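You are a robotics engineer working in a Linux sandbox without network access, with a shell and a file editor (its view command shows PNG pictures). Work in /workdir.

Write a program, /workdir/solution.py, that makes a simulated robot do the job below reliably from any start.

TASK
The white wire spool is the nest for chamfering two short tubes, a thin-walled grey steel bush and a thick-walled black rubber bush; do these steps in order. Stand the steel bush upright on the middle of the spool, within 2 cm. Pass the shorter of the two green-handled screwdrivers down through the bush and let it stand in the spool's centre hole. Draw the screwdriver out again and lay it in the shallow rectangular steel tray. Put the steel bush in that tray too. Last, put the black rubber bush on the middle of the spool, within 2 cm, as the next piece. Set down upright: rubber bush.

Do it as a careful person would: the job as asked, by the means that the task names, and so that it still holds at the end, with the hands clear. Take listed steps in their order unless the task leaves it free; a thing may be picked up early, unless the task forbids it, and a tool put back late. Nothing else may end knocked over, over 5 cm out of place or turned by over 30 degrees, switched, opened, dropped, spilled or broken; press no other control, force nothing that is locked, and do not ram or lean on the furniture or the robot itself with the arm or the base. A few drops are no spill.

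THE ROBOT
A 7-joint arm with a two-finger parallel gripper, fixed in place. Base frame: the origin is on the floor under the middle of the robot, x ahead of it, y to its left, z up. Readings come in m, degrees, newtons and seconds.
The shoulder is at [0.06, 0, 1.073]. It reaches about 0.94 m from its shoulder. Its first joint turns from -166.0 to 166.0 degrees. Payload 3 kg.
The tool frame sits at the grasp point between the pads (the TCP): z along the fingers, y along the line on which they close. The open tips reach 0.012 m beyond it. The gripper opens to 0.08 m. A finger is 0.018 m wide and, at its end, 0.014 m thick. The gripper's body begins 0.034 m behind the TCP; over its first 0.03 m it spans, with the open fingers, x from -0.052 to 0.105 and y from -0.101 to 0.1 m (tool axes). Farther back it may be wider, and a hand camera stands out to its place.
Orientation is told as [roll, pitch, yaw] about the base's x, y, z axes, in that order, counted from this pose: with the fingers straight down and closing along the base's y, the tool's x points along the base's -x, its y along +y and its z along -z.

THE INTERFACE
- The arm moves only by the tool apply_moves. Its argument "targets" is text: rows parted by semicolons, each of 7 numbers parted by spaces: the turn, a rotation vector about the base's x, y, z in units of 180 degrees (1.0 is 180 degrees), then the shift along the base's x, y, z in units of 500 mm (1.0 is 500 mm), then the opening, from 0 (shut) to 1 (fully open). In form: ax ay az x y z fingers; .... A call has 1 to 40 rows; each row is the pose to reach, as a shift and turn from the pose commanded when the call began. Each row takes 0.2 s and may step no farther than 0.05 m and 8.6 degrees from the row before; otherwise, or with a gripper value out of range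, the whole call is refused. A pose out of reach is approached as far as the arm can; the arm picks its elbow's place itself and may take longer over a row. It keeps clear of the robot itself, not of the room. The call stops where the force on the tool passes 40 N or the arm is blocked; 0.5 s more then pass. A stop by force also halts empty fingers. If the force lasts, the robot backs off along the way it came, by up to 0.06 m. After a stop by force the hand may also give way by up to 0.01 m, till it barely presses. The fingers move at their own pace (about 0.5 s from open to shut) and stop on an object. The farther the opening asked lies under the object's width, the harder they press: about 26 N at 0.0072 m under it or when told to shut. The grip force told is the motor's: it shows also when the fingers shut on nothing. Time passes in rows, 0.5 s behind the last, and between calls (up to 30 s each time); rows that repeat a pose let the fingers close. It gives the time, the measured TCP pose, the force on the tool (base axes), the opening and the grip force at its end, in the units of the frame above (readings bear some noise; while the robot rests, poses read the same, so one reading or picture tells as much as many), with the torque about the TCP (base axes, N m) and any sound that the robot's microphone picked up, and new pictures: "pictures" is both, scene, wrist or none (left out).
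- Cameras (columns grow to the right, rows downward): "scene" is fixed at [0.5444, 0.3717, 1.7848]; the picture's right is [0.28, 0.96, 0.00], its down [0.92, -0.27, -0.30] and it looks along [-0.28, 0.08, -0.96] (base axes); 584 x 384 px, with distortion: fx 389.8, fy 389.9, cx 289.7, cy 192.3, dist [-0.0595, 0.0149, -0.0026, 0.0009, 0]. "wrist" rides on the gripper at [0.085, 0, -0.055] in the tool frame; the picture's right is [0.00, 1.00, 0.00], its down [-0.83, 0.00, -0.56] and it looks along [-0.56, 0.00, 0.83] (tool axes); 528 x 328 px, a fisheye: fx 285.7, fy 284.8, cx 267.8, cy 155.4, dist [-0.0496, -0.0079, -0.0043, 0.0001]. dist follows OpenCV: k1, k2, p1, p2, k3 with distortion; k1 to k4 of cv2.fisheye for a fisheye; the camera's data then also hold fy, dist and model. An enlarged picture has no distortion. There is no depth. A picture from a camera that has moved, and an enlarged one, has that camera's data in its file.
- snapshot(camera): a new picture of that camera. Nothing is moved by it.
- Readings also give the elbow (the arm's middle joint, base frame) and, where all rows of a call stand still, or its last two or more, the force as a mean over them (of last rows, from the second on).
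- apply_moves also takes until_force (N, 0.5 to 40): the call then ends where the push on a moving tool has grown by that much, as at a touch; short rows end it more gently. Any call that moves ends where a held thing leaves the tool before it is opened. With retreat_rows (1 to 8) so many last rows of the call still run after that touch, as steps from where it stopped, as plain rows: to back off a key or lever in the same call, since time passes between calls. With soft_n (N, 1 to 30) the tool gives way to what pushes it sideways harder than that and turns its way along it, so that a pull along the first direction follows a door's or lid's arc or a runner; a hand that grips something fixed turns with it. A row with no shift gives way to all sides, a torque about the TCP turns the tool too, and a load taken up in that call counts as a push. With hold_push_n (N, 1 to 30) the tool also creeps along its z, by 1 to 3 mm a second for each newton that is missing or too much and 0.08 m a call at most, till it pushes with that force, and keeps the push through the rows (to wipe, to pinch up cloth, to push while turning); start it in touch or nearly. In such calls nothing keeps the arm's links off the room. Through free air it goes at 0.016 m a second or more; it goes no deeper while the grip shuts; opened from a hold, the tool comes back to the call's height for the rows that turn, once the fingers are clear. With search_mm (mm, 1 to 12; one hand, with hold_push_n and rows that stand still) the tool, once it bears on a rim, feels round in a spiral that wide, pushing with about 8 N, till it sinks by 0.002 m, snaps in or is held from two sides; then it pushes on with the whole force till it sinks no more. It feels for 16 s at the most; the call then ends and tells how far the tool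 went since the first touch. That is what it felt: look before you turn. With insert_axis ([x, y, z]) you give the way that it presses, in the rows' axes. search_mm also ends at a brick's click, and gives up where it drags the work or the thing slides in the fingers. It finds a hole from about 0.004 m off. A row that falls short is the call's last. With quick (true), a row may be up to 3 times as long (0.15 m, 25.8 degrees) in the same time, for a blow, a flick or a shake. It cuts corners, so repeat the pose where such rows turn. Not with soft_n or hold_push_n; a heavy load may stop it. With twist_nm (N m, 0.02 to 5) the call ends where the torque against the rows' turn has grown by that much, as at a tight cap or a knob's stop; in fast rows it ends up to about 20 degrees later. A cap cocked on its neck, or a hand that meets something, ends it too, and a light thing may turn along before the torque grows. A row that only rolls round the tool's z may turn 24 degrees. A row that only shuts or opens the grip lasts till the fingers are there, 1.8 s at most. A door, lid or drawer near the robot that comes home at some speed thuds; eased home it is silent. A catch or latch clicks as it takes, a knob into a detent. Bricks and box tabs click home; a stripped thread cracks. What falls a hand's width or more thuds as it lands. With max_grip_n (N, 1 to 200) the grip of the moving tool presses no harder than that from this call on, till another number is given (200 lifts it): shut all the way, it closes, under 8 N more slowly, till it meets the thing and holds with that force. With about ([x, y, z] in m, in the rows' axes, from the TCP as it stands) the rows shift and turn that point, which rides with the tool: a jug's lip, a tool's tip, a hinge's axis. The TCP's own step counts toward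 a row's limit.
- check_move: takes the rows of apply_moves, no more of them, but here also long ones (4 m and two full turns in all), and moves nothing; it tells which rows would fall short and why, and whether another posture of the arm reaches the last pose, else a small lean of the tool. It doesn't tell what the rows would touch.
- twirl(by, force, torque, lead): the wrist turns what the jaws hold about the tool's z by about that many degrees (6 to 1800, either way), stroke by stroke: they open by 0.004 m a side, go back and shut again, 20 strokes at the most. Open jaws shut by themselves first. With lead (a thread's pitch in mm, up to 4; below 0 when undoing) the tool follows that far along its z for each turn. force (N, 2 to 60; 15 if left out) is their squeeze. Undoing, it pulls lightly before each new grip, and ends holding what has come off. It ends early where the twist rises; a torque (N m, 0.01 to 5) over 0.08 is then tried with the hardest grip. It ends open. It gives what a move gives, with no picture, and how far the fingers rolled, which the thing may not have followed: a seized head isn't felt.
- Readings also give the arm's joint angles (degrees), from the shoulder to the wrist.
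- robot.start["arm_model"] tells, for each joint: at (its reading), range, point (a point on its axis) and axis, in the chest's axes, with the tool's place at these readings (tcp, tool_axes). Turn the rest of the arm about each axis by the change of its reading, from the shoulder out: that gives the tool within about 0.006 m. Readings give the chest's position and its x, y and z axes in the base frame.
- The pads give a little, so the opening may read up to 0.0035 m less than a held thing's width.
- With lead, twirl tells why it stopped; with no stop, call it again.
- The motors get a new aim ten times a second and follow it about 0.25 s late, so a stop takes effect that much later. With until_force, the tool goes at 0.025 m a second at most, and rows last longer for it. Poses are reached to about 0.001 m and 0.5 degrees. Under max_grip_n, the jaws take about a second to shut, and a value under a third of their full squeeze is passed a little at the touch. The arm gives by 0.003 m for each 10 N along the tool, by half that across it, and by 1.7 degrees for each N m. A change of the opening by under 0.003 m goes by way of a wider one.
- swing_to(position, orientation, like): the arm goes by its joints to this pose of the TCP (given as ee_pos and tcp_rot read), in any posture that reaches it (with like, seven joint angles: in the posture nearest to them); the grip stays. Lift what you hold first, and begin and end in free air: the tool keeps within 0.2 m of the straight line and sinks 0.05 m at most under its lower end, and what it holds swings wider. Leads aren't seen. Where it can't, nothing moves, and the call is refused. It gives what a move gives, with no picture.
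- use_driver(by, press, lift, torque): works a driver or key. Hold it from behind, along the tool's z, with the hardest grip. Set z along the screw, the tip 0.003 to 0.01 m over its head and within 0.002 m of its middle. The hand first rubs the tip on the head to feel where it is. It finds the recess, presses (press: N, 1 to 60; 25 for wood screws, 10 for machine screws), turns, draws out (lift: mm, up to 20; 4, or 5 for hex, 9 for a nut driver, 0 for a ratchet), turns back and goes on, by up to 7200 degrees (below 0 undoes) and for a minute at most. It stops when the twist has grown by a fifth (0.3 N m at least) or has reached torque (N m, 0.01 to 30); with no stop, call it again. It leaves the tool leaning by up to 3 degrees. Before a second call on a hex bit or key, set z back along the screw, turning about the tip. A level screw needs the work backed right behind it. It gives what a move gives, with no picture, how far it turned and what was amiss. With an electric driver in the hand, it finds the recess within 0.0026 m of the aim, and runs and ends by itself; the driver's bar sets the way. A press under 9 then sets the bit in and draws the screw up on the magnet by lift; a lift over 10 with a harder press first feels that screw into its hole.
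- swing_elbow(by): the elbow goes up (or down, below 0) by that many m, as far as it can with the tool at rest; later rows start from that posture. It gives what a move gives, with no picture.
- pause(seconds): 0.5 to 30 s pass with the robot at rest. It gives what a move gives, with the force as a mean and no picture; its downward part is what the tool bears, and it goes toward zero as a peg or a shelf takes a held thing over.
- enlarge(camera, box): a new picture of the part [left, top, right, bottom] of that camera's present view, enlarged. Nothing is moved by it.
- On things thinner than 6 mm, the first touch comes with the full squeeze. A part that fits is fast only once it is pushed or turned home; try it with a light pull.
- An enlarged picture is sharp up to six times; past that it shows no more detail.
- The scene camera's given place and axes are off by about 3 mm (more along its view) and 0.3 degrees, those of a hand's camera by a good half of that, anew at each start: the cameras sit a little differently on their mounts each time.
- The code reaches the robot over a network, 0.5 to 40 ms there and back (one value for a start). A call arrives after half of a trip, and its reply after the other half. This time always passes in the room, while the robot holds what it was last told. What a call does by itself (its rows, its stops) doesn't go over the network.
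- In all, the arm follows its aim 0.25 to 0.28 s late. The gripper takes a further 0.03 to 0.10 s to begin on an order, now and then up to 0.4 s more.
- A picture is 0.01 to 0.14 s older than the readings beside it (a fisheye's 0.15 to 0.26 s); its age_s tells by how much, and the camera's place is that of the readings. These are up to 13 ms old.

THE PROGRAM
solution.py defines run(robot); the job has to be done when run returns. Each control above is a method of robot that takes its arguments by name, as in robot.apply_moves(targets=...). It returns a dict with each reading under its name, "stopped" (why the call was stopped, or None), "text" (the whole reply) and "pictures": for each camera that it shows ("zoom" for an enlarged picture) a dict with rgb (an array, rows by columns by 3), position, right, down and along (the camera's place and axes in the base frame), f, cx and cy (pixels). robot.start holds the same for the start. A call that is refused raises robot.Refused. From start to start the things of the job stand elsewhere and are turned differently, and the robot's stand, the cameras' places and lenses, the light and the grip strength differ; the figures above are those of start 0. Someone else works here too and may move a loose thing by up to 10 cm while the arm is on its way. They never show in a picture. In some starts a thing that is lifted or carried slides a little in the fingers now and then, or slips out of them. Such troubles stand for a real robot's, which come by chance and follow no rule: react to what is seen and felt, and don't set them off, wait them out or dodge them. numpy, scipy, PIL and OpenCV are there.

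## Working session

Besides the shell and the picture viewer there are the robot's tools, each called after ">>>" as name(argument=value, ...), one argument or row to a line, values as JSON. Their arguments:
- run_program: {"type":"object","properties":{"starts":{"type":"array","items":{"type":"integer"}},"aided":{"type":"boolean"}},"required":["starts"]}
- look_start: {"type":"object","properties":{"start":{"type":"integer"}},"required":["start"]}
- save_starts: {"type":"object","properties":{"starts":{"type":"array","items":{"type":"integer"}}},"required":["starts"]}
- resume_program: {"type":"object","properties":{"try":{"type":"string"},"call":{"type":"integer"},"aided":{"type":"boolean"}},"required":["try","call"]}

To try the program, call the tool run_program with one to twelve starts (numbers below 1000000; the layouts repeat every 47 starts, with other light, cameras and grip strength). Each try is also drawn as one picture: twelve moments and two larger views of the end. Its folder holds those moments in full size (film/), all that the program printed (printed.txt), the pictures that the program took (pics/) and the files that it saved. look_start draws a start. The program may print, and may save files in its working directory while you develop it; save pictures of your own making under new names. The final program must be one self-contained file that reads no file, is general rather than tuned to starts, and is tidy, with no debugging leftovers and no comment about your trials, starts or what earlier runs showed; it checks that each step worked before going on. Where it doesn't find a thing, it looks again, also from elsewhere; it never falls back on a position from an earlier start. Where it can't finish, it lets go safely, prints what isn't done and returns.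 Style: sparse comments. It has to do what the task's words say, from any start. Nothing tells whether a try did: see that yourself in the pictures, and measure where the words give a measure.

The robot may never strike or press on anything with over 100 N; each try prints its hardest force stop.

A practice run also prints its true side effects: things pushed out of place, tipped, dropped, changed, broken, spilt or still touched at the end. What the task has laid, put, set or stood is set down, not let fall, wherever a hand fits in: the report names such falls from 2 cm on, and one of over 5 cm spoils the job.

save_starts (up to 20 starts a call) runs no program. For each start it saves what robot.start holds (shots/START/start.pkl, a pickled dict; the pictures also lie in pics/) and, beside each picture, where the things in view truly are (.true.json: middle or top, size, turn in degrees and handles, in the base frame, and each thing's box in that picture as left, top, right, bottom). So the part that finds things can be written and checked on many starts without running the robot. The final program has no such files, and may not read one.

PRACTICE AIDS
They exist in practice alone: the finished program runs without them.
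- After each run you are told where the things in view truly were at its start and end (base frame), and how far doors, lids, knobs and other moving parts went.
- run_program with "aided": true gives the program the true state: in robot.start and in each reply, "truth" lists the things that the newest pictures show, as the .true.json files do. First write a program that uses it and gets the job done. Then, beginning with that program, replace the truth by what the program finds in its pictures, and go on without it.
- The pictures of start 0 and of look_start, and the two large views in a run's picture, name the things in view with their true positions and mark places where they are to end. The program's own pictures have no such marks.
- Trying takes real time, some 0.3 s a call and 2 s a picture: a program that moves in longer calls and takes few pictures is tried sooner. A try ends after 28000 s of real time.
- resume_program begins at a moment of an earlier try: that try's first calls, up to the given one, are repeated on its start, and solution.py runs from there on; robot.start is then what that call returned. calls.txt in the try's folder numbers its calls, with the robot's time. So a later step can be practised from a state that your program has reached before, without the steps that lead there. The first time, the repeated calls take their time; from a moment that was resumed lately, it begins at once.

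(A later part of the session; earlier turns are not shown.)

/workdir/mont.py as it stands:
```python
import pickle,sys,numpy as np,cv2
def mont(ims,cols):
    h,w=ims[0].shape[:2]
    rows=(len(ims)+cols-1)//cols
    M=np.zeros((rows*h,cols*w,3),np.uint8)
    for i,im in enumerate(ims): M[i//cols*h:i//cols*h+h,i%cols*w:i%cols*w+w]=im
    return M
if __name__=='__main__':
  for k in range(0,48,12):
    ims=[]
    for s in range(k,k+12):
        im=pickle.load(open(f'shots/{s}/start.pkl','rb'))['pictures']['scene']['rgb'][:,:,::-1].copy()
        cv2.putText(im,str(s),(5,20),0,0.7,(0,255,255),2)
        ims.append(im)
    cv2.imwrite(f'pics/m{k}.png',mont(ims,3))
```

```bash
cd /workdir && cat src/c2_driver.py src/c3_map.py
```

```text
# The handle as a chain of spheres: place along the axis, radius.
HANDLE_KNOTS = np.array([(-0.0175, 0.0055), (-0.0135, 0.0098), (0.0130, 0.0100), (0.0200, 0.0079), (0.0265, 0.0067),
                         (0.0310, 0.0080), (0.0360, 0.0094), (0.0395, 0.0058)])
HANDLE_ALONG = np.linspace(HANDLE_KNOTS[0, 0], HANDLE_KNOTS[-1, 0], 30)
HANDLE_RADII = np.interp(HANDLE_ALONG, *HANDLE_KNOTS.T)
BLADE = 0.011
GREEN = 0.36
STRIP_STEP = 0.0003
STRIP_ALONG, STRIP_ACROSS = np.arange(-0.05, 0.135, STRIP_STEP), np.arange(-0.015, 0.015, STRIP_STEP)

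Blob = namedtuple('Blob', 'view rays')


def greenness(view):
    smooth = cv2.GaussianBlur(view.rgb, (0, 0), 0.6)
    return smooth @ np.float32([-0.7, 1, -0.3]) / (smooth[..., 1] + 6)


def green_blobs(view, point):
    """Vividly green patches about as far away as the point, each as the rays through its outline."""
    green, size = cv2.resize(greenness(view), None, fx=2, fy=2), view.pixel_size(point)
    level = 0.26 if view.camera == 'scene' else GREEN
    mask = cv2.morphologyEx((green > level).astype(np.uint8), cv2.MORPH_CLOSE, disc(min(14, 2 + 0.008 / size)))
    labels, _ = ndimage.label(mask)
    clear, vivid = cv2.erode(view.clear, disc(1)), green > level + 0.1
    blobs = []
    for label in np.unique(labels[vivid & (mask > 0)]):
        patch = labels == label
        outline = cv2.findContours(patch.astype(np.uint8), cv2.RETR_EXTERNAL, cv2.CHAIN_APPROX_NONE)[0][0]
        uv = outline[::len(outline) // 120 + 1, 0] / 2 - 0.25
        seen = sample(clear, uv) > 0.99
        if seen.sum() > 30 and len(outline) * size > 0.08 and vivid[patch].mean() > 0.1:
            blobs.append(Blob(view, view.rays(uv[seen])))
    return blobs


def handle_gaps(blob, thing):
    """By how much each ray of the outline misses the handle's surface."""
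    offsets = thing.centre + HANDLE_ALONG[:, None] * thing.axis - blob.view.eye
    misses = np.sqrt(np.maximum(np.sum(offsets ** 2, 1) - (blob.rays @ offsets.T) ** 2, 0))
    return (misses - HANDLE_RADII).min(1)


def shaft_shows(view, thing):
    """How well edges run along the two sides of the screwdriver's shaft."""
    along = thing.centre + np.linspace(COLLAR + 0.005, TIP - BLADE, 20)[:, None] * thing.axis
    side = unit(np.cross(thing.axis, thing.centre - view.eye))
    half = max(0.002, 1.1 * view.pixel_size(thing.centre))
    lines = [np.vstack([along + (shift + k) * side for k in (half, -half)]) for shift in np.linspace(-0.003, 0.003, 13)]
    return view.fit(np.array(lines), 0.002 * thing.axis, 0.7)[0].max()


def fit_handle(blobs, model, start, slack=np.inf):
    """The pose `model(x)` that best explains the blobs, with x held near `start` by `slack`, and its score."""
    def gaps(x):
        return np.concatenate([handle_gaps(blob, model(start + x)) for blob in blobs]) / tolerance

    def residuals(x):
        misfit = gaps(x)
        return np.r_[misfit / (1 + misfit ** 2) ** 0.3, x / slack]

    tolerance = 0.0007 + 0.25 * blobs[0].view.pixel_size(model(start).centre)
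    x = optimize.least_squares(residuals, 0 * start, x_scale='jac', max_nfev=30).x
    misfit = gaps(x) - np.clip(np.median(gaps(x)), -0.7, 0.9)
    thing, score = model(start + x), np.mean(1 / (1 + (misfit / 1.5) ** 2))
    for blob in blobs:
        sights = unit(thing.centre + HANDLE_ALONG[:, None] * thing.axis - blob.view.eye)
        reached = np.arccos(np.minimum(1, (blob.rays @ sights.T).max(0))) * np.linalg.norm(thing.centre - blob.view.eye)
        score -= 0.5 * np.mean((reached > 0.014) & blob.view.sees(blob.view.eye + sights)) / len(blobs)
    return score + 0.1 * np.mean([shaft_shows(blob.view, thing) for blob in blobs]), thing


def blob_points(blob, z):
    return blob.view.eye + blob.rays * (z - blob.view.eye[2]) / np.minimum(blob.rays[:, 2:], -1e-3)


def lying_driver(blob, floor):
    def model(x):
        return Thing(at_height(x, floor + GRIP_RADIUS), heading(100 * x[2]))

    points = blob_points(blob, floor + GRIP_RADIUS)
    middle = points.mean(0)
    way = bearing(np.linalg.svd(points - middle, full_matrices=False)[2][0])
    starts = [np.r_[(middle - 0.011 * heading(angle))[:2], angle / 100] for angle in (way, way + 180)]
    return max((fit_handle([blob], model, start) for start in starts), key=lambda fit: fit[0])


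def standing_driver(blob, spool):
    def model(x):
        tip = at_height(x, BENCH)
        axis = unit(tip - at_height(x[2:], SPOOL_TOP))
        return Thing(tip - TIP * axis, axis)

    return fit_handle([blob], model, np.tile(spool.centre[:2], 2), 0.002)


def leaning_driver(blobs):
    """The screwdriver in any pose, from its blobs in two views."""
    def model(x):
        return Thing(x[:3], unit(x[3:]))

    across = [np.eye(3) - np.outer(*[unit(blob.rays.mean(0))] * 2) for blob in blobs]
    middle = np.linalg.lstsq(sum(across), sum(a @ blob.view.eye for a, blob in zip(across, blobs)), rcond=None)[0]
    axes = [UP, -UP, *heading(np.arange(0, 360, 60))]
    return max((fit_handle(blobs, model, np.r_[middle - 0.011 * axis, axis], 1.0) for axis in axes), key=lambda fit: fit[0])


def run_end(evidence):
    """Index at which a run of positive evidence, begun at the first entry, is most likely over."""
    return np.argmax(np.cumsum(np.clip(evidence, -1, 1)))


def driver_strip(view, thing):
    """Pixels of a strip laid along the screwdriver, and how wide the green handle shows in each of its rows."""
    side = unit(np.cross(thing.axis, thing.centre - view.eye))
    uv = view.project(thing.centre + STRIP_ALONG[:, None, None] * thing.axis + STRIP_ACROSS[:, None] * side)
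    green = sample(greenness(view), uv) > GREEN
    return uv, STRIP_STEP * np.sum((green.cumsum(1) > 0) & (green[:, ::-1].cumsum(1)[:, ::-1] > 0), 1)


def handle_ends(widths):
    """The rows of the strip at which the handle begins and ends."""
    middle = np.argmax(ndimage.uniform_filter1d(widths, 80))
    evidence = (widths - 0.006) / 0.004
    return middle - run_end(evidence[middle::-1]), middle + run_end(evidence[middle:])


def handle_is_sunk(view, thing):
    """Whether the front of the handle is hidden, as it is inside the bush."""
    return STRIP_ALONG[handle_ends(driver_strip(view, thing)[1])[1]] < COLLAR - 0.01


def shaft_end(view, uv):
    """The row of the strip up to which something thin differs from what lies on both sides of it."""
    shade = ndimage.uniform_filter(sample(view.shade, uv), 3)
    left, right = (shade - np.roll(shade, shift, 1) for shift in (14, -14))
    stands_out = np.where(left * right > 0, np.minimum(np.abs(left), np.abs(right)), 0)
    column = np.argmax(ndimage.uniform_filter1d(stands_out[40:110].mean(0), 7) * (np.abs(STRIP_ACROSS) < 0.005))
    return run_end(stands_out[:, max(0, column - 4):column + 5].max(1) / 0.12 - 1)


def held_driver(view, pose, in_hand):
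    """The screwdriver's pose in the tool frame, from where its butt, collar and tip show."""
    uv, widths = driver_strip(view, to_room(pose, in_hand))
    if widths.sum() * STRIP_STEP < 0.0004:
        return in_hand
    framed = view.frames(uv[:, len(STRIP_ACROSS) // 2], 3)
    butt, collar = handle_ends(widths)
    marks = [(row, station) for row, station in ((butt, BUTT + 0.0005), (collar, COLLAR)) if framed[row]]
    choices = [[]]
    if collar + 130 < len(uv) and view.axes[2, 2] < -0.7:
        end = collar + 10 + shaft_end(view, uv[collar + 10:])
        if collar + 70 < end < len(uv) - 8 and framed[end]:
            choices += [[(end, TIP - 0.0005)], [(end, TIP - BLADE)]]
    eye = pose.R.T @ (view.eye - pose.p)
    sights = unit(in_hand.centre + STRIP_ALONG[:, None] * in_hand.axis - eye)

    def model(x):
        turn = Rotation.from_euler('y', x[2])
        return Thing(turn.apply(in_hand.centre) + [x[0], 0, x[1]], turn.apply(in_hand.axis))

    def residuals(x, marks):
        centre, axis = model(x)
        misses = [np.cross(sights[row], centre + station * axis - eye)[1] for row, station in marks]
        return np.r_[np.array(misses) / 0.0006, x / [0.004, 0.004, 0.12]]

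    fits = [optimize.least_squares(residuals, np.zeros(3), args=(marks + more,), x_scale=[1, 1, 20]) for more in choices]
    return model(fits[np.argmin([fit.cost + doubt for fit, doubt in zip(fits, (6.0, 0.0, 1.0))])].x)


def thing_hull(name, thing, margin):
    """Points whose convex hull holds the thing, grown by the margin."""
    if name == 'spool':
        return np.vstack([at_height(thing.centre, z) + circle(SPOOL_RADIUS + margin, 16)[0] for z in (BENCH, SPOOL_TOP)])
    if name == 'tray':
        corners = np.array([[1, 1], [1, -1], [-1, 1], [-1, -1]]) * (TRAY_HALF + margin)
        return np.vstack([at_height(thing.centre, z) + corners @ [thing.axis, np.cross(UP, thing.axis)]
                          for z in (BENCH, TRAY_RIM)])
    return np.vstack([centre + (radius + margin) * BALL for centre, radius in zip(*body_spheres(name, thing))])


class BenchMap:
    """Where the bench is bare, and where other things lie or stand on it, from scene pictures."""

    def __init__(self, edge):
        self.edge, self.middle, self.half, self.cell = edge, edge.centre + 0.3 * edge.axis, 0.9, 0.005
        self.known = self.used = False

    def add(self, view, things):
        """Fill in what was hidden so far; tell how much of the bench the robot still hides."""
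        top = TopView(view, self.middle, self.half, self.cell)
        in_frame = view.frames(view.project(top.points), 4)
        on_bench = self.inward(top.points) > 0.02
        shown = on_bench & view.sees(top.points)
        for name, thing in things.items():
            view.cover(thing_hull(name, thing, 0.018))
        free = on_bench & view.sees(top.points)
        shade = top.log.mean(2)
        bare = np.quantile(shade[free], 0.7)
        for _ in range(2):
            weight = (free & (shade > bare - 0.3)).astype(np.float32)
            total, share = (cv2.GaussianBlur(a, (0, 0), 0.1 / self.cell) for a in (shade * weight, weight))
            bare = total / (share + 1e-6)
        rough = cv2.morphologyEx(cv2.medianBlur(top.log, 3), cv2.MORPH_GRADIENT, disc(1)).max(2)
        used = cv2.morphologyEx((free & ((shade < bare - 0.6) | (rough > 0.15))).astype(np.uint8), cv2.MORPH_CLOSE, disc(4))
        beyond = on_bench & ~in_frame
        self.used = np.where(self.known, self.used, ndimage.binary_fill_holes(used | beyond) & (free | beyond))
        self.known = self.known | shown
        tall = cv2.morphologyEx(self.used.astype(np.uint8), cv2.MORPH_OPEN, disc(0.03 / self.cell)) > 0
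        self.to_tall, self.to_used = (
            self.cell * (ndimage.distance_transform_edt(~mask) - ndimage.distance_transform_edt(mask)).astype(np.float32)
            for mask in (tall, self.used))
        return np.sum(on_bench & in_frame & ~self.known) * self.cell ** 2

    def inward(self, points):
        return (points - self.edge.centre) @ self.edge.axis

    def read(self, grid, points):
        return sample(grid, ((points - self.middle + self.half)[..., :2] / self.cell).clip(0, len(grid) - 1))


class Eyes:
    """Keeps track of where the things are, with the scene camera and the hand camera."""

    def __init__(self, robot, arm):
        self.robot, self.arm = robot, arm
        self.things, self.glimpse = {}, None
        self.map = BenchMap(find_bench_edge(self.masked('scene', robot.start['pictures']['scene']), arm.kinematics.shoulder))

    def masked(self, camera, picture):
        arm, view = self.arm, View(camera, picture)
        fingers = finger_points(arm.width)
        if camera == 'scene':
            view.cover_spheres(*arm.spheres())
            parts = [1.1 * np.vstack([HAND_POINTS, fingers])]
        else:
            parts = [(fingers[fingers[:, 1] * side > 0, None] + 0.0015 * BALL).reshape(-1, 3) for side in (1, -1)]
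            parts += [box_points((-0.02, 0.023), (y, y + 0.02), (-0.032, -0.05), 0.05) for y in np.arange(-0.11, 0.11, 0.02)]
        for part in parts:
            view.cover(arm.pose.p + part @ arm.pose.R.T)
        if arm.held:
            centres, radii = body_spheres(arm.held, to_room(arm.pose, arm.in_hand))
            view.cover_spheres(centres, radii + 0.003)
        return view

    def shoot(self, camera='wrist'):
        return self.masked(camera, self.robot.snapshot(camera=camera)['pictures'][camera])

    def closer(self, view, point):
        """An enlarged picture of the point's surroundings, where the view is too coarse for a bush."""
        if view.pixel_size(point) < 0.0005:
            return view
        size = np.array(view.shade.shape[::-1])
        half = max(0.055 / view.pixel_size(point), size[0] / 12)
        corner = np.clip(view.project(point) - half, 0, size - 2 * half - 1)
        box = [int(value) for value in (*corner, *corner + 2 * half)]
        return self.masked(view.camera, self.robot.enlarge(camera=view.camera, box=box)['pictures']['zoom'])

    def in_range(self, points):
        return (self.map.inward(points) > -0.008) & (level_distance(points, self.arm.kinematics.shoulder) < REACH)

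    def bushes(self, view, centre, half):
        """The bushes that show near the centre, likeliest first: name and pose."""
        spool = self.things.get('spool')

        def on_bench(points):
            allowed = self.in_range(points)
            if np.any(self.map.known):
                allowed &= self.map.read(self.map.to_tall, points) > -0.01
            if spool:
                sights = (view.eye - points) / (view.eye[2] - points[..., 2:])
                allowed &= level_distance(points + sights * (SPOOL_TOP - points[..., 2:]), spool.centre) > SPOOL_RADIUS - 0.005
                allowed &= level_distance(points, spool.centre) > SPOOL_RADIUS - 0.01
            return allowed

        spots = bush_spots(view, centre, half, BENCH, 4 + int(10 * half), on_bench)
        if spool and level_distance(centre, spool.centre) < half + SPOOL_RADIUS:
            spots += bush_spots(view, spool.centre, SPOOL_RADIUS, SPOOL_TOP, 1, lambda points: True)
        for value, point, floor in sorted(spots, key=lambda spot: -spot[0]):
            if value > 0.3:
                floor = floor if floor == SPOOL_TOP else min(floor_under(self.things, point), TRAY_FLOOR)
                score, name, thing = best_bush(self.closer(view, point), point, floor)
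                if score > 0.33:
                    yield name, thing

    def propped(self, driver):
        """Whether the screwdriver, lying flat like this, would run into another thing."""
        centres, radii = body_spheres('driver', driver)
        on_spool = level_distance(centres, self.things['spool'].centre) < SPOOL_RADIUS + radii - 0.003
        on_rim = np.abs(tray_distance(self.things['tray'], centres) + 0.002) < radii
        on_bush = [level_distance(centres, self.things[name].centre) < 0.01 + radii for name in BUSHES if name in self.things]
        return np.any([on_spool, on_rim, *on_bush]) or self.map.read(self.map.to_tall, centres).min() < 0

    def driver(self, view, centre, half):
        fits = []
        for blob in green_blobs(view, centre):
            point = blob_points(blob, BENCH + GRIP_RADIUS).mean(0)
            flat = lying_driver(blob, min(floor_under(self.things, point), TRAY_FLOOR))
            fits.append((*flat, blob, view.camera == 'scene' or not self.propped(flat[1])))
            if 'spool' in self.things:
                fits.append((*standing_driver(blob, self.things['spool']), blob, True))
        fits = [fit for fit in fits if fit[0] > 0.15 and self.in_range(fit[1].centre) and level_distance(fit[1].centre, centre) < half]
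        if not fits:
            return None
        score, thing, blob, settled = max(fits, key=lambda fit: fit[0])
        if view.camera == 'scene':
            return thing
        if settled and score > (0.65 if upright(thing) else 0.78):
            self.glimpse = None
            return thing
        if self.glimpse and unit(self.glimpse.rays.mean(0)) @ unit(blob.rays.mean(0)) < 0.94:
            score, leaning = leaning_driver([blob, self.glimpse])
            if score > 0.68:
                return leaning
        self.glimpse = blob
        self.things['driver'] = thing
        return None

    def find(self, name, view, centre, half):
        """Look for the thing within `half` of the centre, and note where it is."""
        if name in BUSHES:
            thing = next((bush for kind, bush in self.bushes(view, centre, half) if kind == name), None)
        elif name == 'driver':
            thing = self.driver(view, centre, half)
        else:
            fits = (find_spool if name == 'spool' else find_tray)(view, centre, half)
            least = 0.25 if name == 'spool' and view.camera == 'wrist' else 0.52
            thing = next((fit for score, fit in fits if score > least and self.map.inward(fit.centre) > 0
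                          and level_distance(fit.centre, centre) < half), None)
        if thing is None:
            return False
        if name in ('spool', 'tray') and name in self.things:
            for other in ('steel', 'rubber', 'driver'):
                if other in self.things and floor_under({name: self.things[name]}, self.things[other].centre) > BENCH:
                    centre, axis = self.things[other]
                    self.things[other] = Thing(centre + thing.centre - self.things[name].centre, axis)
        self.things[name] = thing
        return True

    def survey(self, view, names):
        """Look for the things all over the bench; tell which were not found."""
        missing = [name for name in names if name not in BUSHES and not self.find(name, view, self.map.middle, 0.7)]
        bushes = [name for name in names if name in BUSHES]
        for name, thing in self.bushes(view, self.map.middle, 0.7) if bushes else ():
            if name in bushes:
                bushes.remove(name)
                self.things[name] = thing
            if not bushes:
                break
        return missing + bushes

    def still_there(self, name, view):
        centre, axis = self.things[name]
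        if name == 'spool':
            return self.find(name, view, centre, 0.015)
        x = np.array([*centre[:2], bearing(axis)]) + box_points((-0.004, 0.004), (-0.004, 0.004), (-1, 1), 0.006)
        return tray_fit(view, x, 0.005, 0.2).max() > 0.35

    def check_grip(self, view):
        if self.arm.held == 'driver':
            self.arm.in_hand = held_driver(view, self.arm.pose, self.arm.in_hand)
```

```bash
cd /workdir && cat src/d_job.py
```

```text
CLUTTER_TOP, TRAVEL_HEIGHT, SWING_HEIGHT = BENCH + 0.16, SPOOL_TOP + 0.015, BENCH + 0.30
WORST_COST = 14.0


def stacked(poses):
    return np.array([pose.p for pose in poses]), np.array([pose.R for pose in poses])


def nearest(poses, pose):
    return min(poses, key=lambda other: np.linalg.norm(other.p - pose.p) + 0.1 * np.linalg.norm(other.R - pose.R))


class Planner:
    """Picks hand poses that are in reach and clear of things, and takes the arm to them."""

    def __init__(self, arm, eyes):
        self.arm, self.things, self.map = arm, eyes.things, eyes.map

    def solids(self, points, skip=None):
        """For each thing on the bench: its name, the points' level distance from it, and its top."""
        for name, thing in self.things.items():
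            if name in (skip, self.arm.held):
                continue
            if name == 'spool':
                yield name, level_distance(points, thing.centre) - SPOOL_RADIUS, SPOOL_TOP
            elif name == 'tray':
                yield name, np.abs(tray_distance(thing, points) + 0.004) - 0.004, TRAY_RIM
            elif name == 'driver':
                centres, radii = body_spheres(name, thing)
                gaps = level_distance(points[..., None, :], centres[::2]) - radii[::2]
                yield name, gaps.min(-1), (centres[:, 2] + radii).max()
            else:
                tube = BUSHES[name]
                yield name, level_distance(points, thing.centre) - tube.outer - 0.002, thing.centre[2] + tube.outer
        yield 'clutter', self.map.read(self.map.to_tall, points), CLUTTER_TOP

    def gaps(self, poses, shape, skip=None):
        """For each thing, how near the shape comes to it at each pose of the hand."""
        p, R = stacked(poses)
        points = p[:, None] + shape @ R.transpose(0, 2, 1)
        for name, distance, top in self.solids(points, skip):
            above = points[..., 2] - top
            yield name, np.where((distance > 0) & (above > 0), np.hypot(distance, above), np.maximum(distance, above)).min(1)

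    def crowding(self, poses, name):
        """Cost of the hand's nearness to things while it takes or leaves the named one."""
        p, R = stacked(poses)
        cost = 1000 * np.maximum(0, BENCH + 0.008 - p[:, 2] - (R[:, 2] @ HAND_POINTS.T).min(1))
        for shape, near in ((finger_points(OPEN_WIDTH[name]), 0.012), (HAND_POINTS, 0.03)):
            for other, gap in self.gaps(poses, shape, name):
                cost += 1.5 * np.clip(1 - gap / near, 0, 1.3) ** 2
                cost += np.minimum(4, 100 * np.maximum(0, -gap)) if other == 'clutter' else 2500 * np.maximum(0, 0.001 - gap)
        return cost

    def rate(self, poses, name):
        joints, cost = self.arm.kinematics.solve(poses + [raised(pose, 0.09) for pose in poses])
        n = len(poses)
        return joints[:n], np.maximum(cost[:n], cost[n:]) + self.crowding(poses, name)

    def ranked(self, joints, cost):
        order = np.argsort(cost + 0.25 * np.abs(joints - self.arm.joints).sum(1))
        order = [i for i in order if cost[i] < WORST_COST]
        if not order:
            raise Setback('no hand pose is both in reach and clear')
        return order

    def hand_shape(self):
        arm = self.arm
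        load = [thing_hull(arm.held, arm.in_hand, 0.0)[::3]] if arm.held else []
        return np.vstack([HAND_POINTS, finger_points(max(arm.width, arm.opening)), *load])

    def route(self, goal, joints):
        """Poses along a straight way in joint space, raised until the hand and its load clear everything."""
        arm = self.arm
        start = arm.aim
        n = int(max(np.degrees(np.abs(joints - arm.joints).max()) / 4, np.linalg.norm(goal.p - start.p) / 0.022)) + 2
        if n <= 8:
            p, R = stacked([start] + between(start, goal, 0.02, 4))
        else:
            p, R = arm.kinematics.forward(np.linspace(arm.joints, joints, n))[:2]
            p += np.linspace(start.p - p[0], goal.p - p[-1], n)
            R[0], R[-1] = start.R, goal.R
        steps = np.arange(len(p))
        if arm.held:
            inward = np.clip(0.09 - self.map.inward(p), 0, 0.02 * np.minimum(steps, steps[::-1]))
            p += inward[:, None] * self.map.edge.axis
        offsets = self.hand_shape() @ R.transpose(0, 2, 1)
        tops = np.full(offsets.shape[:2], TRAVEL_HEIGHT if level_distance(p, start.p).max() > 0.03 else BENCH + 0.015)
        for _, distance, top in self.solids(p[:, None] + offsets):
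            tops = np.where(distance < 0.025, np.maximum(tops, top + 0.018), tops)
        needed = (tops - offsets[..., 2]).max(1)
        heights = (needed - 0.012 * np.maximum(0, np.abs(steps - steps[:, None]) - 1)).max(1)
        p[:, 2] = np.maximum(heights, np.linspace(start.p[2], goal.p[2], len(p)))
        corners = [start, *map(Pose, p, R), goal]
        return [pose for a, b in zip(corners, corners[1:]) if not (np.allclose(a.p, b.p) and np.allclose(a.R, b.R))
                for pose in between(a, b, 0.035)] or [goal]

    def reach(self, poses, joints, order, above=0.0):
        """Bring the hand `above` the first pose that the arm can get to, and return that pose."""
        arm = self.arm
        for i in order[:10]:
            goal = raised(poses[i], above)
            way = self.route(goal, joints[i])
            if arm.can_follow(way + between(goal, poses[i])):
                arm.go(way)
                return poses[i]
        arm.follow(between(arm.aim, Pose(at_height(arm.aim.p, max(arm.aim.p[2], SWING_HEIGHT)), arm.aim.R)))
        for i in order[:10]:
            goal = raised(poses[i], above)
            high = Pose(at_height(goal.p, max(goal.p[2], SWING_HEIGHT)), goal.R)
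            if arm.swing(high, joints[i]) and arm.can_follow(between(high, poses[i])):
                arm.move(goal)
                return poses[i]
        raise Setback('the arm found no way there')

    def face(self, name, target, distance, near=None, unlike=None):
        """Point the hand camera at the target, in a posture close to `near`, along a sight other than `unlike`."""
        arm, poses, sights = self.arm, [], []
        for side in (-0.45, 0.45) if arm.held == 'driver' and name != 'tray' else (0,):
            ray = unit(CAMERA_ALONG + [0, side, 0] - 0.1 * CAMERA_DOWN)
            for R in (hand_axes(azimuth, tilt) for tilt in (0, 12, 24, 35, 45) for azimuth in range(0, 360, 15)):
                poses.append(Pose(target - R @ (CAMERA_PLACE + distance * ray), R))
                sights.append(R @ ray)
        sights = np.array(sights)
        joints, cost = arm.kinematics.solve(poses)
        cost = 0.5 * cost + np.abs(joints - (arm.joints if near is None else near)).sum(1)
        for other, gap in self.gaps(poses, self.hand_shape()):
            cost += np.maximum(0, 0.025 - gap) * (150 if other == 'clutter' else 1500)
        if target[2] < SPOOL_TOP and 'spool' in self.things:
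            passing = target + sights * (SPOOL_TOP - target[2]) / sights[:, 2:]
            cost += 150 * np.maximum(0, SPOOL_RADIUS + 0.025 - level_distance(passing, self.things['spool'].centre))
        if arm.held:
            cost += 40 * np.maximum(0, 0.06 - self.map.inward(stacked(poses)[0]))
        if unlike is not None:
            cost += 60 * np.maximum(0, sights @ unlike - 0.86)
        self.reach(poses, joints, [i for i in np.argsort(cost) if np.isfinite(cost[i])])

    def park(self, side):
        """Draw the hand back from over the bench, to one side."""
        arm = self.arm
        azimuth = bearing(self.map.edge.axis) + side * 55
        poses = [Pose(arm.kinematics.shoulder + 0.34 * heading(azimuth) + 0.03 * UP, hand_axes(azimuth + turn, 0))
                 for turn in range(0, 360, 45)]
        joints, cost = arm.kinematics.solve(poses)
        self.reach(poses, joints, self.ranked(joints, cost))


def finger_reach(R, width):
    """How far the fingers' lowest corner lies under the TCP."""
    return -(finger_points(width) @ R[2]).min()


def standing_tilt(in_hand):
    return (np.degrees(np.arctan2(in_hand.axis[0], -in_hand.axis[2])) + 90) % 180 - 90


def lying_tilt(in_hand):
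    return (np.degrees(np.arctan2(in_hand.axis[2], in_hand.axis[0])) + 90) % 180 - 90


def resting_pose(name, in_hand, spot, floor, azimuth):
    """The hand's pose as the held thing, standing or lying as the grip allows, meets the floor with its middle at the spot."""
    stands = name in BUSHES and (floor == SPOOL_TOP or -20 < standing_tilt(in_hand) < 50)
    R = hand_axes(azimuth, standing_tilt(in_hand) if stands else np.clip(lying_tilt(in_hand), -25, 45))
    axis = R @ in_hand.axis
    if name == 'driver':
        centres, radii = body_spheres(name, Thing(np.zeros(3), axis))
        spot, sink = spot - axis * (BUTT + TIP) / 2, (radii - centres[:, 2]).max()
    else:
        sink = abs(axis[2]) * BUSHES[name].height / 2 + np.hypot(*axis[:2]) * BUSHES[name].outer
    return Pose(at_height(spot, floor + sink) - R @ in_hand.centre, R)


def grasps(name, thing, floor):
    """Ways to take the thing, in groups that leave it sitting alike in the hand, each with its own cost."""
    width = OPEN_WIDTH[name]
    if name in BUSHES and upright(thing):
        for tilt in (0, 12, 24, 35, 45, -15):
            axes = [hand_axes(azimuth, tilt) for azimuth in range(0, 360, 15)]
            z = floor + finger_reach(axes[0], width) + (0.005 if name == 'rubber' else 0.003)
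            yield [Pose(at_height(thing.centre, z), R) for R in axes], np.full(len(axes), abs(tilt) / 60)
        return
    radius = GRIP_RADIUS if name == 'driver' else BUSHES[name].outer
    leans = np.array([0, 20, 25, 30, 35, 40, 45, -20, -45] if name == 'driver' else [0, 35, 45, -25])
    level = unit(np.cross(thing.axis, UP + 1e-4))
    sides = [np.cos(turn) * level + np.sin(turn) * np.cross(thing.axis, level) for turn in np.radians(range(0, 360, 10))]
    for lean in np.radians([*leans, *leans + 180]):
        poses, bias = [], []
        for y in sides:
            normal = np.cross(thing.axis, y)
            R = np.column_stack([np.cos(lean) * thing.axis - np.sin(lean) * normal, y,
                                 np.sin(lean) * thing.axis + np.cos(lean) * normal])
            if abs(y[2]) < 0.2 and R[2, 2] < -0.38:
                ahead = normal * np.sign(np.cos(lean))
                p = thing.centre - ahead * max(0, 0.012 * abs(np.cos(lean)) + 0.009 * abs(np.sin(lean)) + 0.0025 - radius)
                poses.append(Pose(at_height(p, max(p[2], floor + finger_reach(R, width) + 0.002)), R))
                bias.append(max(0, 22 * abs(y[2]) - 0.8) * (0.3 if upright(thing) else 1))
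        if poses:
            yield poses, np.array(bias)


class Job:
    """Works out from what it sees which step is due, and does it."""

    def __init__(self, robot):
        self.arm = Arm(robot)
        self.eyes = Eyes(robot, self.arm)
        self.plan = Planner(self.arm, self.eyes)
        self.things = self.eyes.things
        self.set_down, self.fresh = set(), set()
        self.driver_stood = False
        self.failures = self.detours = 0

    # Finding things

    def search(self, names):
        """Look all over the bench: with the scene camera while the arm keeps aside, then with the hand camera."""
        eyes, plan = self.eyes, self.plan
        first = np.sign(np.cross(eyes.map.edge.axis, self.arm.pose.p - self.arm.kinematics.shoulder)[2]) or 1
        for side in (first, -first):
            plan.park(side)
            view = eyes.shoot('scene')
            names = eyes.survey(view, names)
            eyes.map.add(view, self.things)
            if not names:
                return
        along = np.cross(UP, eyes.map.edge.axis)
        for u, v in ((0.4, 0.1), (0.13, 0.1), (-0.13, 0.1), (-0.4, 0.1), (-0.25, 0.33), (0, 0.35), (0.25, 0.33)):
            target = eyes.map.edge.centre + u * along + v * eyes.map.edge.axis
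            plan.face(None, target, 0.32)
            view = eyes.shoot()
            names = [name for name in names if not eyes.find(name, view, target, 0.22)]
            if not names:
                return
        raise Lost(' and '.join(f'the {NAMES[name]}' for name in names) + ' could not be found')

    def survey(self):
        eyes = self.eyes
        view = eyes.masked('scene', eyes.robot.start['pictures']['scene'])
        missing = eyes.survey(view, list(NAMES))
        if eyes.map.add(view, self.things) > 0.004 or missing:
            self.search(missing)

    def look(self, name, near=None):
        """Find the thing afresh with the hand camera, from elsewhere too if need be."""
        eyes, sight, misses = self.eyes, None, 0
        for _ in range(12):
            target = self.things[name].centre
            self.plan.face(name, target, 0.30 if name == 'tray' or misses % 3 == 2 else 0.19, near, sight)
            view = eyes.shoot()
            if name != 'spool' and level_distance(target, self.things['spool'].centre) < SPOOL_RADIUS:
                eyes.find('spool', view, target, 0.15) and self.fresh.add('spool')
            if eyes.find(name, view, target, 0.3 if misses % 3 == 2 else 0.16):
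                if level_distance(self.things[name].centre, target) < 0.035:
                    self.fresh.add(name)
                    return
                sight = None
                continue
            sight, near, misses = unit(target - view.eye), None, misses + 1
            if misses % 3 == 0:
                if self.arm.held:
                    self.put(self.on_bench, None)
                self.search([name])
        raise Lost(f'the {NAMES[name]} could not be made out')

    # Where a held thing may go: hand poses, and a cost for each

    def on_spool(self, name, in_hand):
        if abs(standing_tilt(in_hand)) > 68:
            return [], 0.0
        return [resting_pose(name, in_hand, self.things['spool'].centre, SPOOL_TOP, azimuth) for azimuth in range(0, 360, 15)], 0.0

    def in_hole(self, name, in_hand):
        if in_hand.axis[0] < 0 or not 15 < lying_tilt(in_hand) < 75:
            return [], 0.0
        tip = at_height((self.things['spool'].centre + self.things['steel'].centre) / 2, BENCH)
        tilt = standing_tilt(in_hand)
        axes = [hand_axes(azimuth, tilt) for azimuth in range(0, 360, 10)]
        return [Pose(tip - R @ (in_hand.centre + TIP * in_hand.axis), R) for R in axes], min(abs(tilt + 51) / 12, 2)

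    def in_tray(self, name, in_hand):
        tray, poses, bias = self.things['tray'], [], []
        others = np.vstack([body_spheres(other, self.things[other])[0] for other in ('steel', 'rubber', 'driver') if other != name])
        if name == 'driver':
            turns = np.array([0, 25, 50, 130, 155, 180, 205, 230, 310, 335])
            spots = [(u, v) for u in (-0.025, 0, 0.025) for v in (-0.025, 0, 0.025)]
        else:
            turns = np.arange(0, 360, 45)
            spots = [(u, v) for u in np.linspace(-0.072, 0.072, 5) for v in (-0.037, 0, 0.037)]
        for u, v in spots:
            for azimuth in bearing(tray.axis) + turns:
                pose = resting_pose(name, in_hand, tray.centre + u * tray.axis + v * np.cross(UP, tray.axis), TRAY_FLOOR, azimuth)
                centres, radii = body_spheres(name, to_room(pose, in_hand))
                rim = -(tray_distance(tray, centres) + radii).max()
                apart = level_distance(centres[:, None], others).min()
                if rim > 0.014 and apart > 0.035:
                    poses.append(pose)
                    bias.append(max(0, 1 - rim / 0.035) + 2 * max(0, 1 - apart / 0.065))
        return poses, np.array(bias)

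    def on_bench(self, name, in_hand):
        """Clear places on the bench, from which the thing is easily taken up again."""
        bench, near = self.eyes.map, self.things[name].centre if self.arm.held is None else self.arm.pose.p
        spots = at_height(near, BENCH) + box_points((-0.28, 0.28), (-0.28, 0.28), (0, 0), 0.04)[::2]
        ways = heading(np.arange(0, 360, 30))
        spots, ways = np.repeat(spots, len(ways), 0), np.tile(ways, (len(spots), 1))
        body = spots[:, None] + ways[:, None] * np.linspace(-0.06, 0.06, 5)[:, None] * (name == 'driver')
        room = np.minimum(bench.inward(body) - 0.02, bench.read(bench.to_used, body) + 0.015)
        for other, distance, _ in self.plan.solids(body, name):
            room = np.minimum(room, tray_distance(self.things['tray'], body) if other == 'tray' else distance)
        outward = unit((spots - self.arm.kinematics.shoulder) * [1, 1, 0])
        bias = 40 * np.maximum(0, 0.07 - room.min(1)) + 3 * level_distance(spots, near) + np.abs(np.sum(ways * outward, 1) - 0.4)
        chosen = [i for i in np.argsort(bias)[:60] if room[i].min() > 0.03]
        if not chosen:
            return [], 0.0
        azimuths = bearing(ways[chosen])
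        later = [Pose(spots[i] + 0.018 * UP, hand_axes(azimuth, 40 * (name == 'driver'))) for i, azimuth in zip(chosen, azimuths)]
        poses = [resting_pose(name, in_hand, spots[i], BENCH, azimuth + 180 * (in_hand.axis[0] < 0))
                 for i, azimuth in zip(chosen, azimuths)]
        return poses, bias[chosen] + self.plan.rate(later, name)[1]

    def rate_places(self, name, in_hand, placings):
        poses, bias = placings(name, in_hand)
        if not poses:
            return poses, None, np.array([np.inf])
        joints, cost = self.plan.rate(poses, name)
        return poses, joints, cost + bias

    # Handling

    def rate_grasps(self, name, placings):
        thing, poses, bias = self.things[name], [], []
        floor = floor_under(self.things, thing.centre)
        for group, cost in grasps(name, thing, floor if thing.centre[2] > floor else BENCH):
            poses += group
            bias += [*cost + self.rate_places(name, to_tool(group[0], thing), placings)[2].min()]
        joints, cost = self.plan.rate(poses, name)
        return poses, joints, cost + bias, min(bias)

    def choose_grasps(self, name, placings):
        """Grasps fit for the place, or, where those are all awkward, for setting the thing on the bench first."""
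        poses, joints, cost, best = self.rate_grasps(name, placings)
        if cost.min() < min(best + 4.5 + 2 * self.detours, WORST_COST):
            return poses, joints, cost
        return self.rate_grasps(name, self.on_bench)[:3]

    def pick(self, name, placings):
        arm, plan, eyes = self.arm, self.plan, self.eyes
        arm.opening = OPEN_WIDTH[name]
        self.set_down.discard(name)
        unseen = 0
        for _ in range(6):
            _, joints, cost = self.choose_grasps(name, placings)[:3]
            self.look(name, joints[np.argmin(cost + 0.25 * np.abs(joints - arm.joints).sum(1))])
            poses, joints, cost = self.choose_grasps(name, placings)
            grasp = plan.reach(poses, joints, plan.ranked(joints, cost), 0.05)
            before = self.things[name]
            seen = eyes.find(name, eyes.shoot(), before.centre, 0.02)
            if seen and abs(self.things[name].axis @ before.axis) > 0.97:
                break
            self.things[name], unseen = before, unseen + 1
            if unseen > 1:
                break
        shift = self.things[name].centre - before.centre
        grasp = Pose(grasp.p + shift * [1, 1, 0], grasp.R)
        arm.settle(raised(grasp, 0.035))
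        if arm.lower(grasp.p[2], grasp.p[2] + 0.004, 4.0) and arm.pose.p[2] > grasp.p[2] + 0.003:
            raise Setback(f'the hand met something above the {NAMES[name]}')
        arm.grip(name, self.things[name])
        self.fresh.discard(name)
        in_spool = name == 'driver' and upright(self.things[name])
        arm.rise(0.10 if in_spool else 0.04, 0.006 if in_spool else 0.01)
        if name == 'driver':
            eyes.check_grip(eyes.shoot())

    def carry(self, placings, above):
        arm = self.arm
        poses, joints, cost = self.rate_places(arm.held, arm.in_hand, placings)
        if not poses:
            raise Setback(f'there is no place for the {NAMES[arm.held]}')
        return self.plan.reach(poses, joints, self.plan.ranked(joints, cost), above)

    def let_go(self):
        arm = self.arm
        name = arm.held
        arm.rise(0.0007)
        self.things[name] = to_room(arm.pose, arm.in_hand)
        arm.open(OPEN_WIDTH[name])
        self.failures = 0

    def put(self, placings, target):
        arm, eyes = self.arm, self.eyes
        name = arm.held
        for attempt in range(2):
            place = self.carry(placings, 0.05)
            view = eyes.shoot()
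            eyes.check_grip(view)
            if target is None or eyes.still_there(target, view) or attempt:
                break
            self.look(target)
        place = nearest(placings(name, arm.in_hand)[0] or [place], place)
        arm.settle(raised(place, 0.04))
        if not arm.lower(place.p[2] - 0.012, place.p[2] + 0.014):
            raise Setback(f'nothing bore the {NAMES[name]} where it was to be set down')
        if arm.pose.p[2] > place.p[2] + 0.016:
            raise Setback(f'the {NAMES[name]} met something on its way down')
        self.let_go()
        self.set_down.add(name)
        arm.rise(0.06)
        self.look(name)

    def stand_driver(self):
        """Pass the held screwdriver through the bush; let go of it only once it is felt and seen to be in."""
        arm, eyes = self.arm, self.eyes
        place = self.carry(self.in_hole, 0.10)
        eyes.check_grip(eyes.shoot())
        pivot = Rotation.from_euler('y', (0, 0, 4, -4, 8, -8)[self.failures % 6], degrees=True)
        place = nearest(self.in_hole('driver', Thing(arm.in_hand.centre, pivot.apply(arm.in_hand.axis)))[0] or [place], place)
        arm.settle(raised(place, 0.09))
        touched = arm.lower(place.p[2] - 0.012, place.p[2] + 0.082)
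        if not touched or arm.pose.p[2] > place.p[2] + 0.012 or not handle_is_sunk(eyes.shoot(), to_room(arm.pose, arm.in_hand)):
            arm.move(raised(place, 0.10), 0.006)
            raise Setback('the screwdriver did not go through the bush into the hole')
        self.let_go()
        arm.move(Pose(arm.aim.p - 0.055 * arm.aim.R[:, 2], arm.aim.R), 0.01)
        arm.wait(2.0)
        if not (eyes.find('driver', eyes.shoot(), self.things['driver'].centre, 0.03) and upright(self.things['driver'])):
            self.look('driver')
        self.driver_stood = upright(self.things['driver']) and self.on_the_spool('driver')

    # What is done and what is due

    def on_the_spool(self, name):
        centre = self.things[name].centre
        return name != self.arm.held and centre[2] > SPOOL_TOP and level_distance(centre, self.things['spool'].centre) < SPOOL_RADIUS

    def nested(self, name, within):
        thing = self.things[name]
        return (name in self.set_down and self.on_the_spool(name) and upright(thing)
                and level_distance(thing.centre, self.things['spool'].centre) < within)

    def stowed(self, name):
        centres, _ = body_spheres(name, self.things[name])
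        return name in self.set_down and tray_distance(self.things['tray'], centres).max() < 0 and centres[:, 2].max() < TRAY_RIM

    def steps_left(self):
        steps = [(self.driver_stood or self.nested('steel', 0.006), 'steel', self.on_spool, 'spool', 'stand the steel bush on the spool'),
                 (self.driver_stood, 'driver', self.in_hole, 'spool', 'stand the screwdriver in the spool'),
                 (self.stowed('driver'), 'driver', self.in_tray, 'tray', 'lay the screwdriver in the tray'),
                 (self.stowed('steel'), 'steel', self.in_tray, 'tray', 'put the steel bush in the tray'),
                 (self.nested('rubber', 0.010), 'rubber', self.on_spool, 'spool', 'stand the rubber bush on the spool')]
        return [Step(*step) for done, *step in steps if not done]

    def advance(self, step):
        """Take the next action toward the step."""
        arm = self.arm
        in_the_way = [name for name in ('driver', 'steel', 'rubber')
                      if step.placings == self.on_spool and name != step.name and self.on_the_spool(name)]
        if arm.held and (arm.held != step.name or in_the_way or self.failures > 5
                         or self.rate_places(arm.held, arm.in_hand, step.placings)[2].min() >= WORST_COST):
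            self.detours += 1
            self.put(self.on_bench, None)
        elif step.target not in self.fresh:
            self.look('steel' if step.placings == self.in_hole else step.target)
            self.fresh.add(step.target)
        elif in_the_way:
            self.pick(in_the_way[0], self.on_bench)
        elif not arm.held:
            self.pick(step.name, step.placings)
        elif step.placings == self.in_hole:
            self.stand_driver()
        else:
            self.put(step.placings, step.target)

    def recover(self, trouble):
        arm = self.arm
        print(f'{trouble}; trying again')
        self.failures += 1
        self.fresh.clear()
        if isinstance(trouble, Slip):
            centre, axis = to_room(arm.pose, arm.in_hand)
            self.things[trouble.name] = Thing(at_height(centre, floor_under(self.things, centre) + 0.012), heading(bearing(axis)))
            self.eyes.glimpse, self.failures = None, 0
        arm.follow(between(arm.aim, raised(arm.aim, 0.05), 0.01))
        if isinstance(trouble, Slip):
            arm.open(OPEN_WIDTH[trouble.name])
            self.look(trouble.name)
            if self.on_the_spool('steel'):
                self.look('steel')

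    def work(self):
        self.survey()
        trouble, reviewed = None, False
        for _ in range(70):
            try:
                if trouble:
                    last, trouble = trouble, None
                    self.recover(last)
                steps = self.steps_left()
                if steps:
                    reviewed = False
                    self.advance(steps[0])
                elif reviewed:
                    return
                else:
                    for name in ('tray', 'driver', 'steel'):
                        self.look(name)
                    reviewed = True
            except (Setback, self.arm.robot.Refused) as error:
                trouble = error

    def leave(self):
        """Set down whatever is still held, and lift the hand clear."""
        arm = self.arm
        for action in (lambda: arm.held and self.put(self.on_bench, None),
                       lambda: arm.held and arm.lower(BENCH, BENCH + 0.04),
                       lambda: arm.open(max(arm.width, 0.05)),
                       lambda: arm.follow(between(arm.aim, raised(arm.aim, 0.10), 0.02))):
            with suppress(Setback, Lost, arm.robot.Refused):
                action()


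def run(robot):
    job = Job(robot)
    try:
        job.work()
    except (Lost, Setback) as error:
        print(error)
    job.leave()
    if len(job.things) < len(NAMES):
        print('Not done: the job could not be begun.')
    else:
        for step in job.steps_left():
            print(f'Not done: {step.words}.')
```

```bash
cd /workdir && cat src/t_log.py lib.py lg.sh sh.py build.sh; ls runs; nproc; free -g
```

```text
# ---- development logging (not part of the final program) ----
import pickle, time, traceback
LOG=[]; OUT=open('log.txt','w')
TN={'winding wire spool':'spool','parts tray':'tray','steel bush':'steel','hard rubber bush':'rubber','short screwdriver':'driver'}
STATE={'truth':[], 't':0}
def say(*a):
    print('%6.1f'%STATE['t'],*a,file=OUT); OUT.flush()
def true_of(n):
    t=[t for t in STATE['truth'] if TN.get(t['name'])==n]
    return t[-1] if t else None
def err(n,th):
    t=true_of(n)
    if t is None or th is None: return None
    c=np.array(t.get('centre',t.get('top')),float); m=th.centre+(.0385*th.axis if n=='driver' else 0)
    d=(m-c)*1e3
    return (d[:2] if n in('spool','tray') else d).round(1),'tilt',t.get('tilt'),t.get('foot_top_z')
def wrap(obj,name,after=None,before=None):
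    f=getattr(obj,name) if not isinstance(obj,dict) else obj[name]
    def g(*a,**k):
        if before: before(*a,**k)
        r=f(*a,**k)
        if after: after(r,*a,**k)
        return r
    g.__name__=name
    if isinstance(obj,dict): obj[name]=g
    else: setattr(obj,name,g)
_run=run
def nm(x): return getattr(x,'__name__',x)
def run(robot):
    np.set_printoptions(precision=3,suppress=True,linewidth=200)
    T0=time.time(); STATE['truth']=robot.start.get('truth',[]); J={}
    def moved(r,**k):
        STATE['t']=r['t']
        if r['stopped']: say('   STOP',r['stopped'][:50],r['ee_pos'],r['force'],r['gripper_width'])
    wrap(robot,'apply_moves',moved); wrap(robot,'swing_to',lambda r,**k:say('   SWING',r['stopped']))
    wrap(robot,'check_move',lambda r,**k:'short' in r['text'] and say('   CHECK',r['text'][:230].replace('\n',' ')))
    def shot(r,camera,box=None):
        if r.get('truth') is not None and not box: STATE['truth']=r['truth']
        j=J['job']; a=j.arm; c=dict(list(r['pictures'].values())[0]); c['rgb']=cv2.imencode('.png',c['rgb'])[1]
        LOG.append(dict(camera=camera,zoom=bool(box),cam=c,truth=STATE['truth'],p=a.pose.p,R=a.pose.R,joints=a.joints,width=a.width,held=a.held,in_hand=tuple(a.in_hand) if a.held else None,things={k:tuple(v) for k,v in j.things.items()}))
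    wrap(robot,'snapshot',shot); wrap(robot,'enlarge',shot)
    wrap(Job,'__init__',lambda r,s,rb:J.update(job=s))
    wrap(Eyes,'find',lambda r,s,n,v,c,h:say('  find',n,'#%d'%(len(LOG)-1),r,s.things[n].centre if r else '',s.things[n].axis if r and n!='spool' else '',*(err(n,s.things[n]) or ['-']) if r else ''))
    wrap(Eyes,'survey',lambda r,s,v,n:say('  survey',n,'missing',r,[(k,err(k,s.things[k])[0]) for k in n if k in s.things and true_of(k)]))
    wrap(Eyes,'still_there',lambda r,s,n,v:say('  still',n,r))
    def gripped(r,s,v):
        a=s.arm; e=err(a.held,to_room(a.pose,a.in_hand))
        say('  inhand',a.held,'#%d'%(len(LOG)-1),'w %.4f'%a.width,a.in_hand.centre*1e3,'ang %.1f'%np.degrees(np.arctan2(a.in_hand.axis[2],a.in_hand.axis[0])),'toolerr',(a.pose.R.T@e[0],*e[1:]) if e else None)
    wrap(Eyes,'check_grip',gripped)
    G=globals()
    wrap(G,'best_bush',lambda r,v,p,f:(LOG and LOG[-1].setdefault('spots',[]).append((p,f)),say('    bush #%d'%(len(LOG)-1),'%.2f'%r[0],r[1],'up' if upright(r[2]) else 'lying',r[2].centre)))
    wrap(G,'handle_ends',lambda r,*a:say('    handle_ends',STRIP_ALONG[list(r)]*1e3))
    wrap(G,'lying_driver',lambda r,*a:say('    lying %.2f'%r[0],r[1].centre))
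    wrap(G,'standing_driver',lambda r,*a:r[0]>.2 and say('    standing %.2f'%r[0],r[1].centre,r[1].axis))
    wrap(G,'leaning_driver',lambda r,*a:say('    leaning %.2f'%r[0],r[1].centre,r[1].axis))
    for f in ('find_spool','find_tray'): wrap(G,f,lambda r,*a,f=f:say('    '+f,['%.2f'%x[0] for x in r[:3]]))
    for m in ('pick','put','stand_driver','look','search','recover','let_go','leave'):
        wrap(Job,m,before=lambda s,*a,m=m:say(m,*[nm(x) for x in a if not isinstance(x,np.ndarray)],'(%.0fs)'%(time.time()-T0)))
    wrap(Job,'choose_grasps',lambda r,s,n,p:say('  grasp cost %.2f'%r[2].min()))
    wrap(Arm,'lower',lambda r,s,z,*a:say('  lower',r,'%.1f mm above end'%((s.pose.p[2]-z)*1e3)))
    wrap(Arm,'grip',lambda r,s,*a:say('  grip %.4f'%s.width,s.in_hand.centre*1e3,s.in_hand.axis))
    if 'inject' in G: inject(robot,J)
    try: _run(robot)
    except Exception: say(traceback.format_exc()); raise
    finally:
        say('end (%.0fs)'%(time.time()-T0)); pickle.dump(LOG,open('log.pkl','wb'))
import glob,pickle,json,time,sys
from tr import *
from mont import mont
exec(''.join(open(f'/workdir/src/{f}.py').read() for f in ('a_head','b_arm','c_vision','c2_driver','c3_map','d_job')))
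np.set_printoptions(precision=3,suppress=True,linewidth=200)
TN={'spool':'winding wire spool','tray':'parts tray','steel':'steel bush','rubber':'hard rubber bush','driver':'short screwdriver'}
def tc(T,n):
    t=T[TN[n]]
    return np.array(t.get('centre',t.get('top')))
class FakeRobot:
    def __init__(s,st): s.start=st
ST0=start(0)
def scene_view(st):
    arm=Arm(FakeRobot(st)); e=Eyes.__new__(Eyes); e.arm=arm
    return e.masked('scene',st['pictures']['scene']),arm
def logs(run):
    return pickle.load(open(glob.glob(f'/workdir/runs/{run}*/log.pkl')[0],'rb'))
def true_of(e,n):
    t=[t for t in e['truth'] if t['name']==TN[n]]
    return t[-1] if t else None
def rgb(e): return cv2.imdecode(e['cam']['rgb'],1)
def entry_view(e):
    arm=Arm(FakeRobot(ST0)); arm.pose=Pose(e['p'],e['R']); arm.joints=e['joints']; arm.width=e['width']; arm.held=e['held']; arm.in_hand=Thing(*e['in_hand']) if e['held'] else None
    ey=Eyes.__new__(Eyes); ey.arm=arm
    return ey.masked(e['camera'],dict(e['cam'],rgb=rgb(e)))
def tile(e,label,size=(396,300)):
    im=rgb(e)[:,:,::-1]; k=min(size[0]/im.shape[1],size[1]/im.shape[0]); im=cv2.resize(im,None,fx=k,fy=k,interpolation=cv2.INTER_AREA)
    o=np.zeros((size[1],size[0],3),np.uint8); o[:im.shape[0],:im.shape[1]]=im[:size[1],:size[0]]
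    cv2.putText(o,label,(5,16),0,.5,(0,255,255),1); return o
#!/bin/bash
grep -v -E "find_spool|find_tray|grasp cost|  bush #|   lying|still |handle_ends|^ *[0-9.]+ look " runs/$1*/log.txt | sed -E 's/array\(//g; s/ +/ /g; s/\[0. 0. 1.\]//; s/stopped in row/row/; s/the force on the tool changed b?y?/force/' | cut -c1-170
from lib import *
ims=[]
for a in sys.argv[1:]:
    if '_' in a or len(a)==3 and a[0]=='0' or a[0]=='r': run=a.lstrip('r'); L=logs(run); continue
    ims.append(tile(L[int(a)],f'{run}#{a}'))
cv2.imwrite('pics/a.png',mont(ims,4))
#!/bin/bash
cd /workdir
cat src/a_head.py src/b_arm.py src/c_vision.py src/c2_driver.py src/c3_map.py src/d_job.py "$@" > solution.py && python -c "import ast;ast.parse(open('solution.py').read())" && wc -l solution.py
004_start0
005_start0
006_start0
007_start0
008_start0
008_start1
009_start1
010_start17
010_start2
010_start31
010_start6
2
               total        used        free      shared  buff/cache   available
Mem:               3           0           3           0           0           3
Swap:              0           0           0
```

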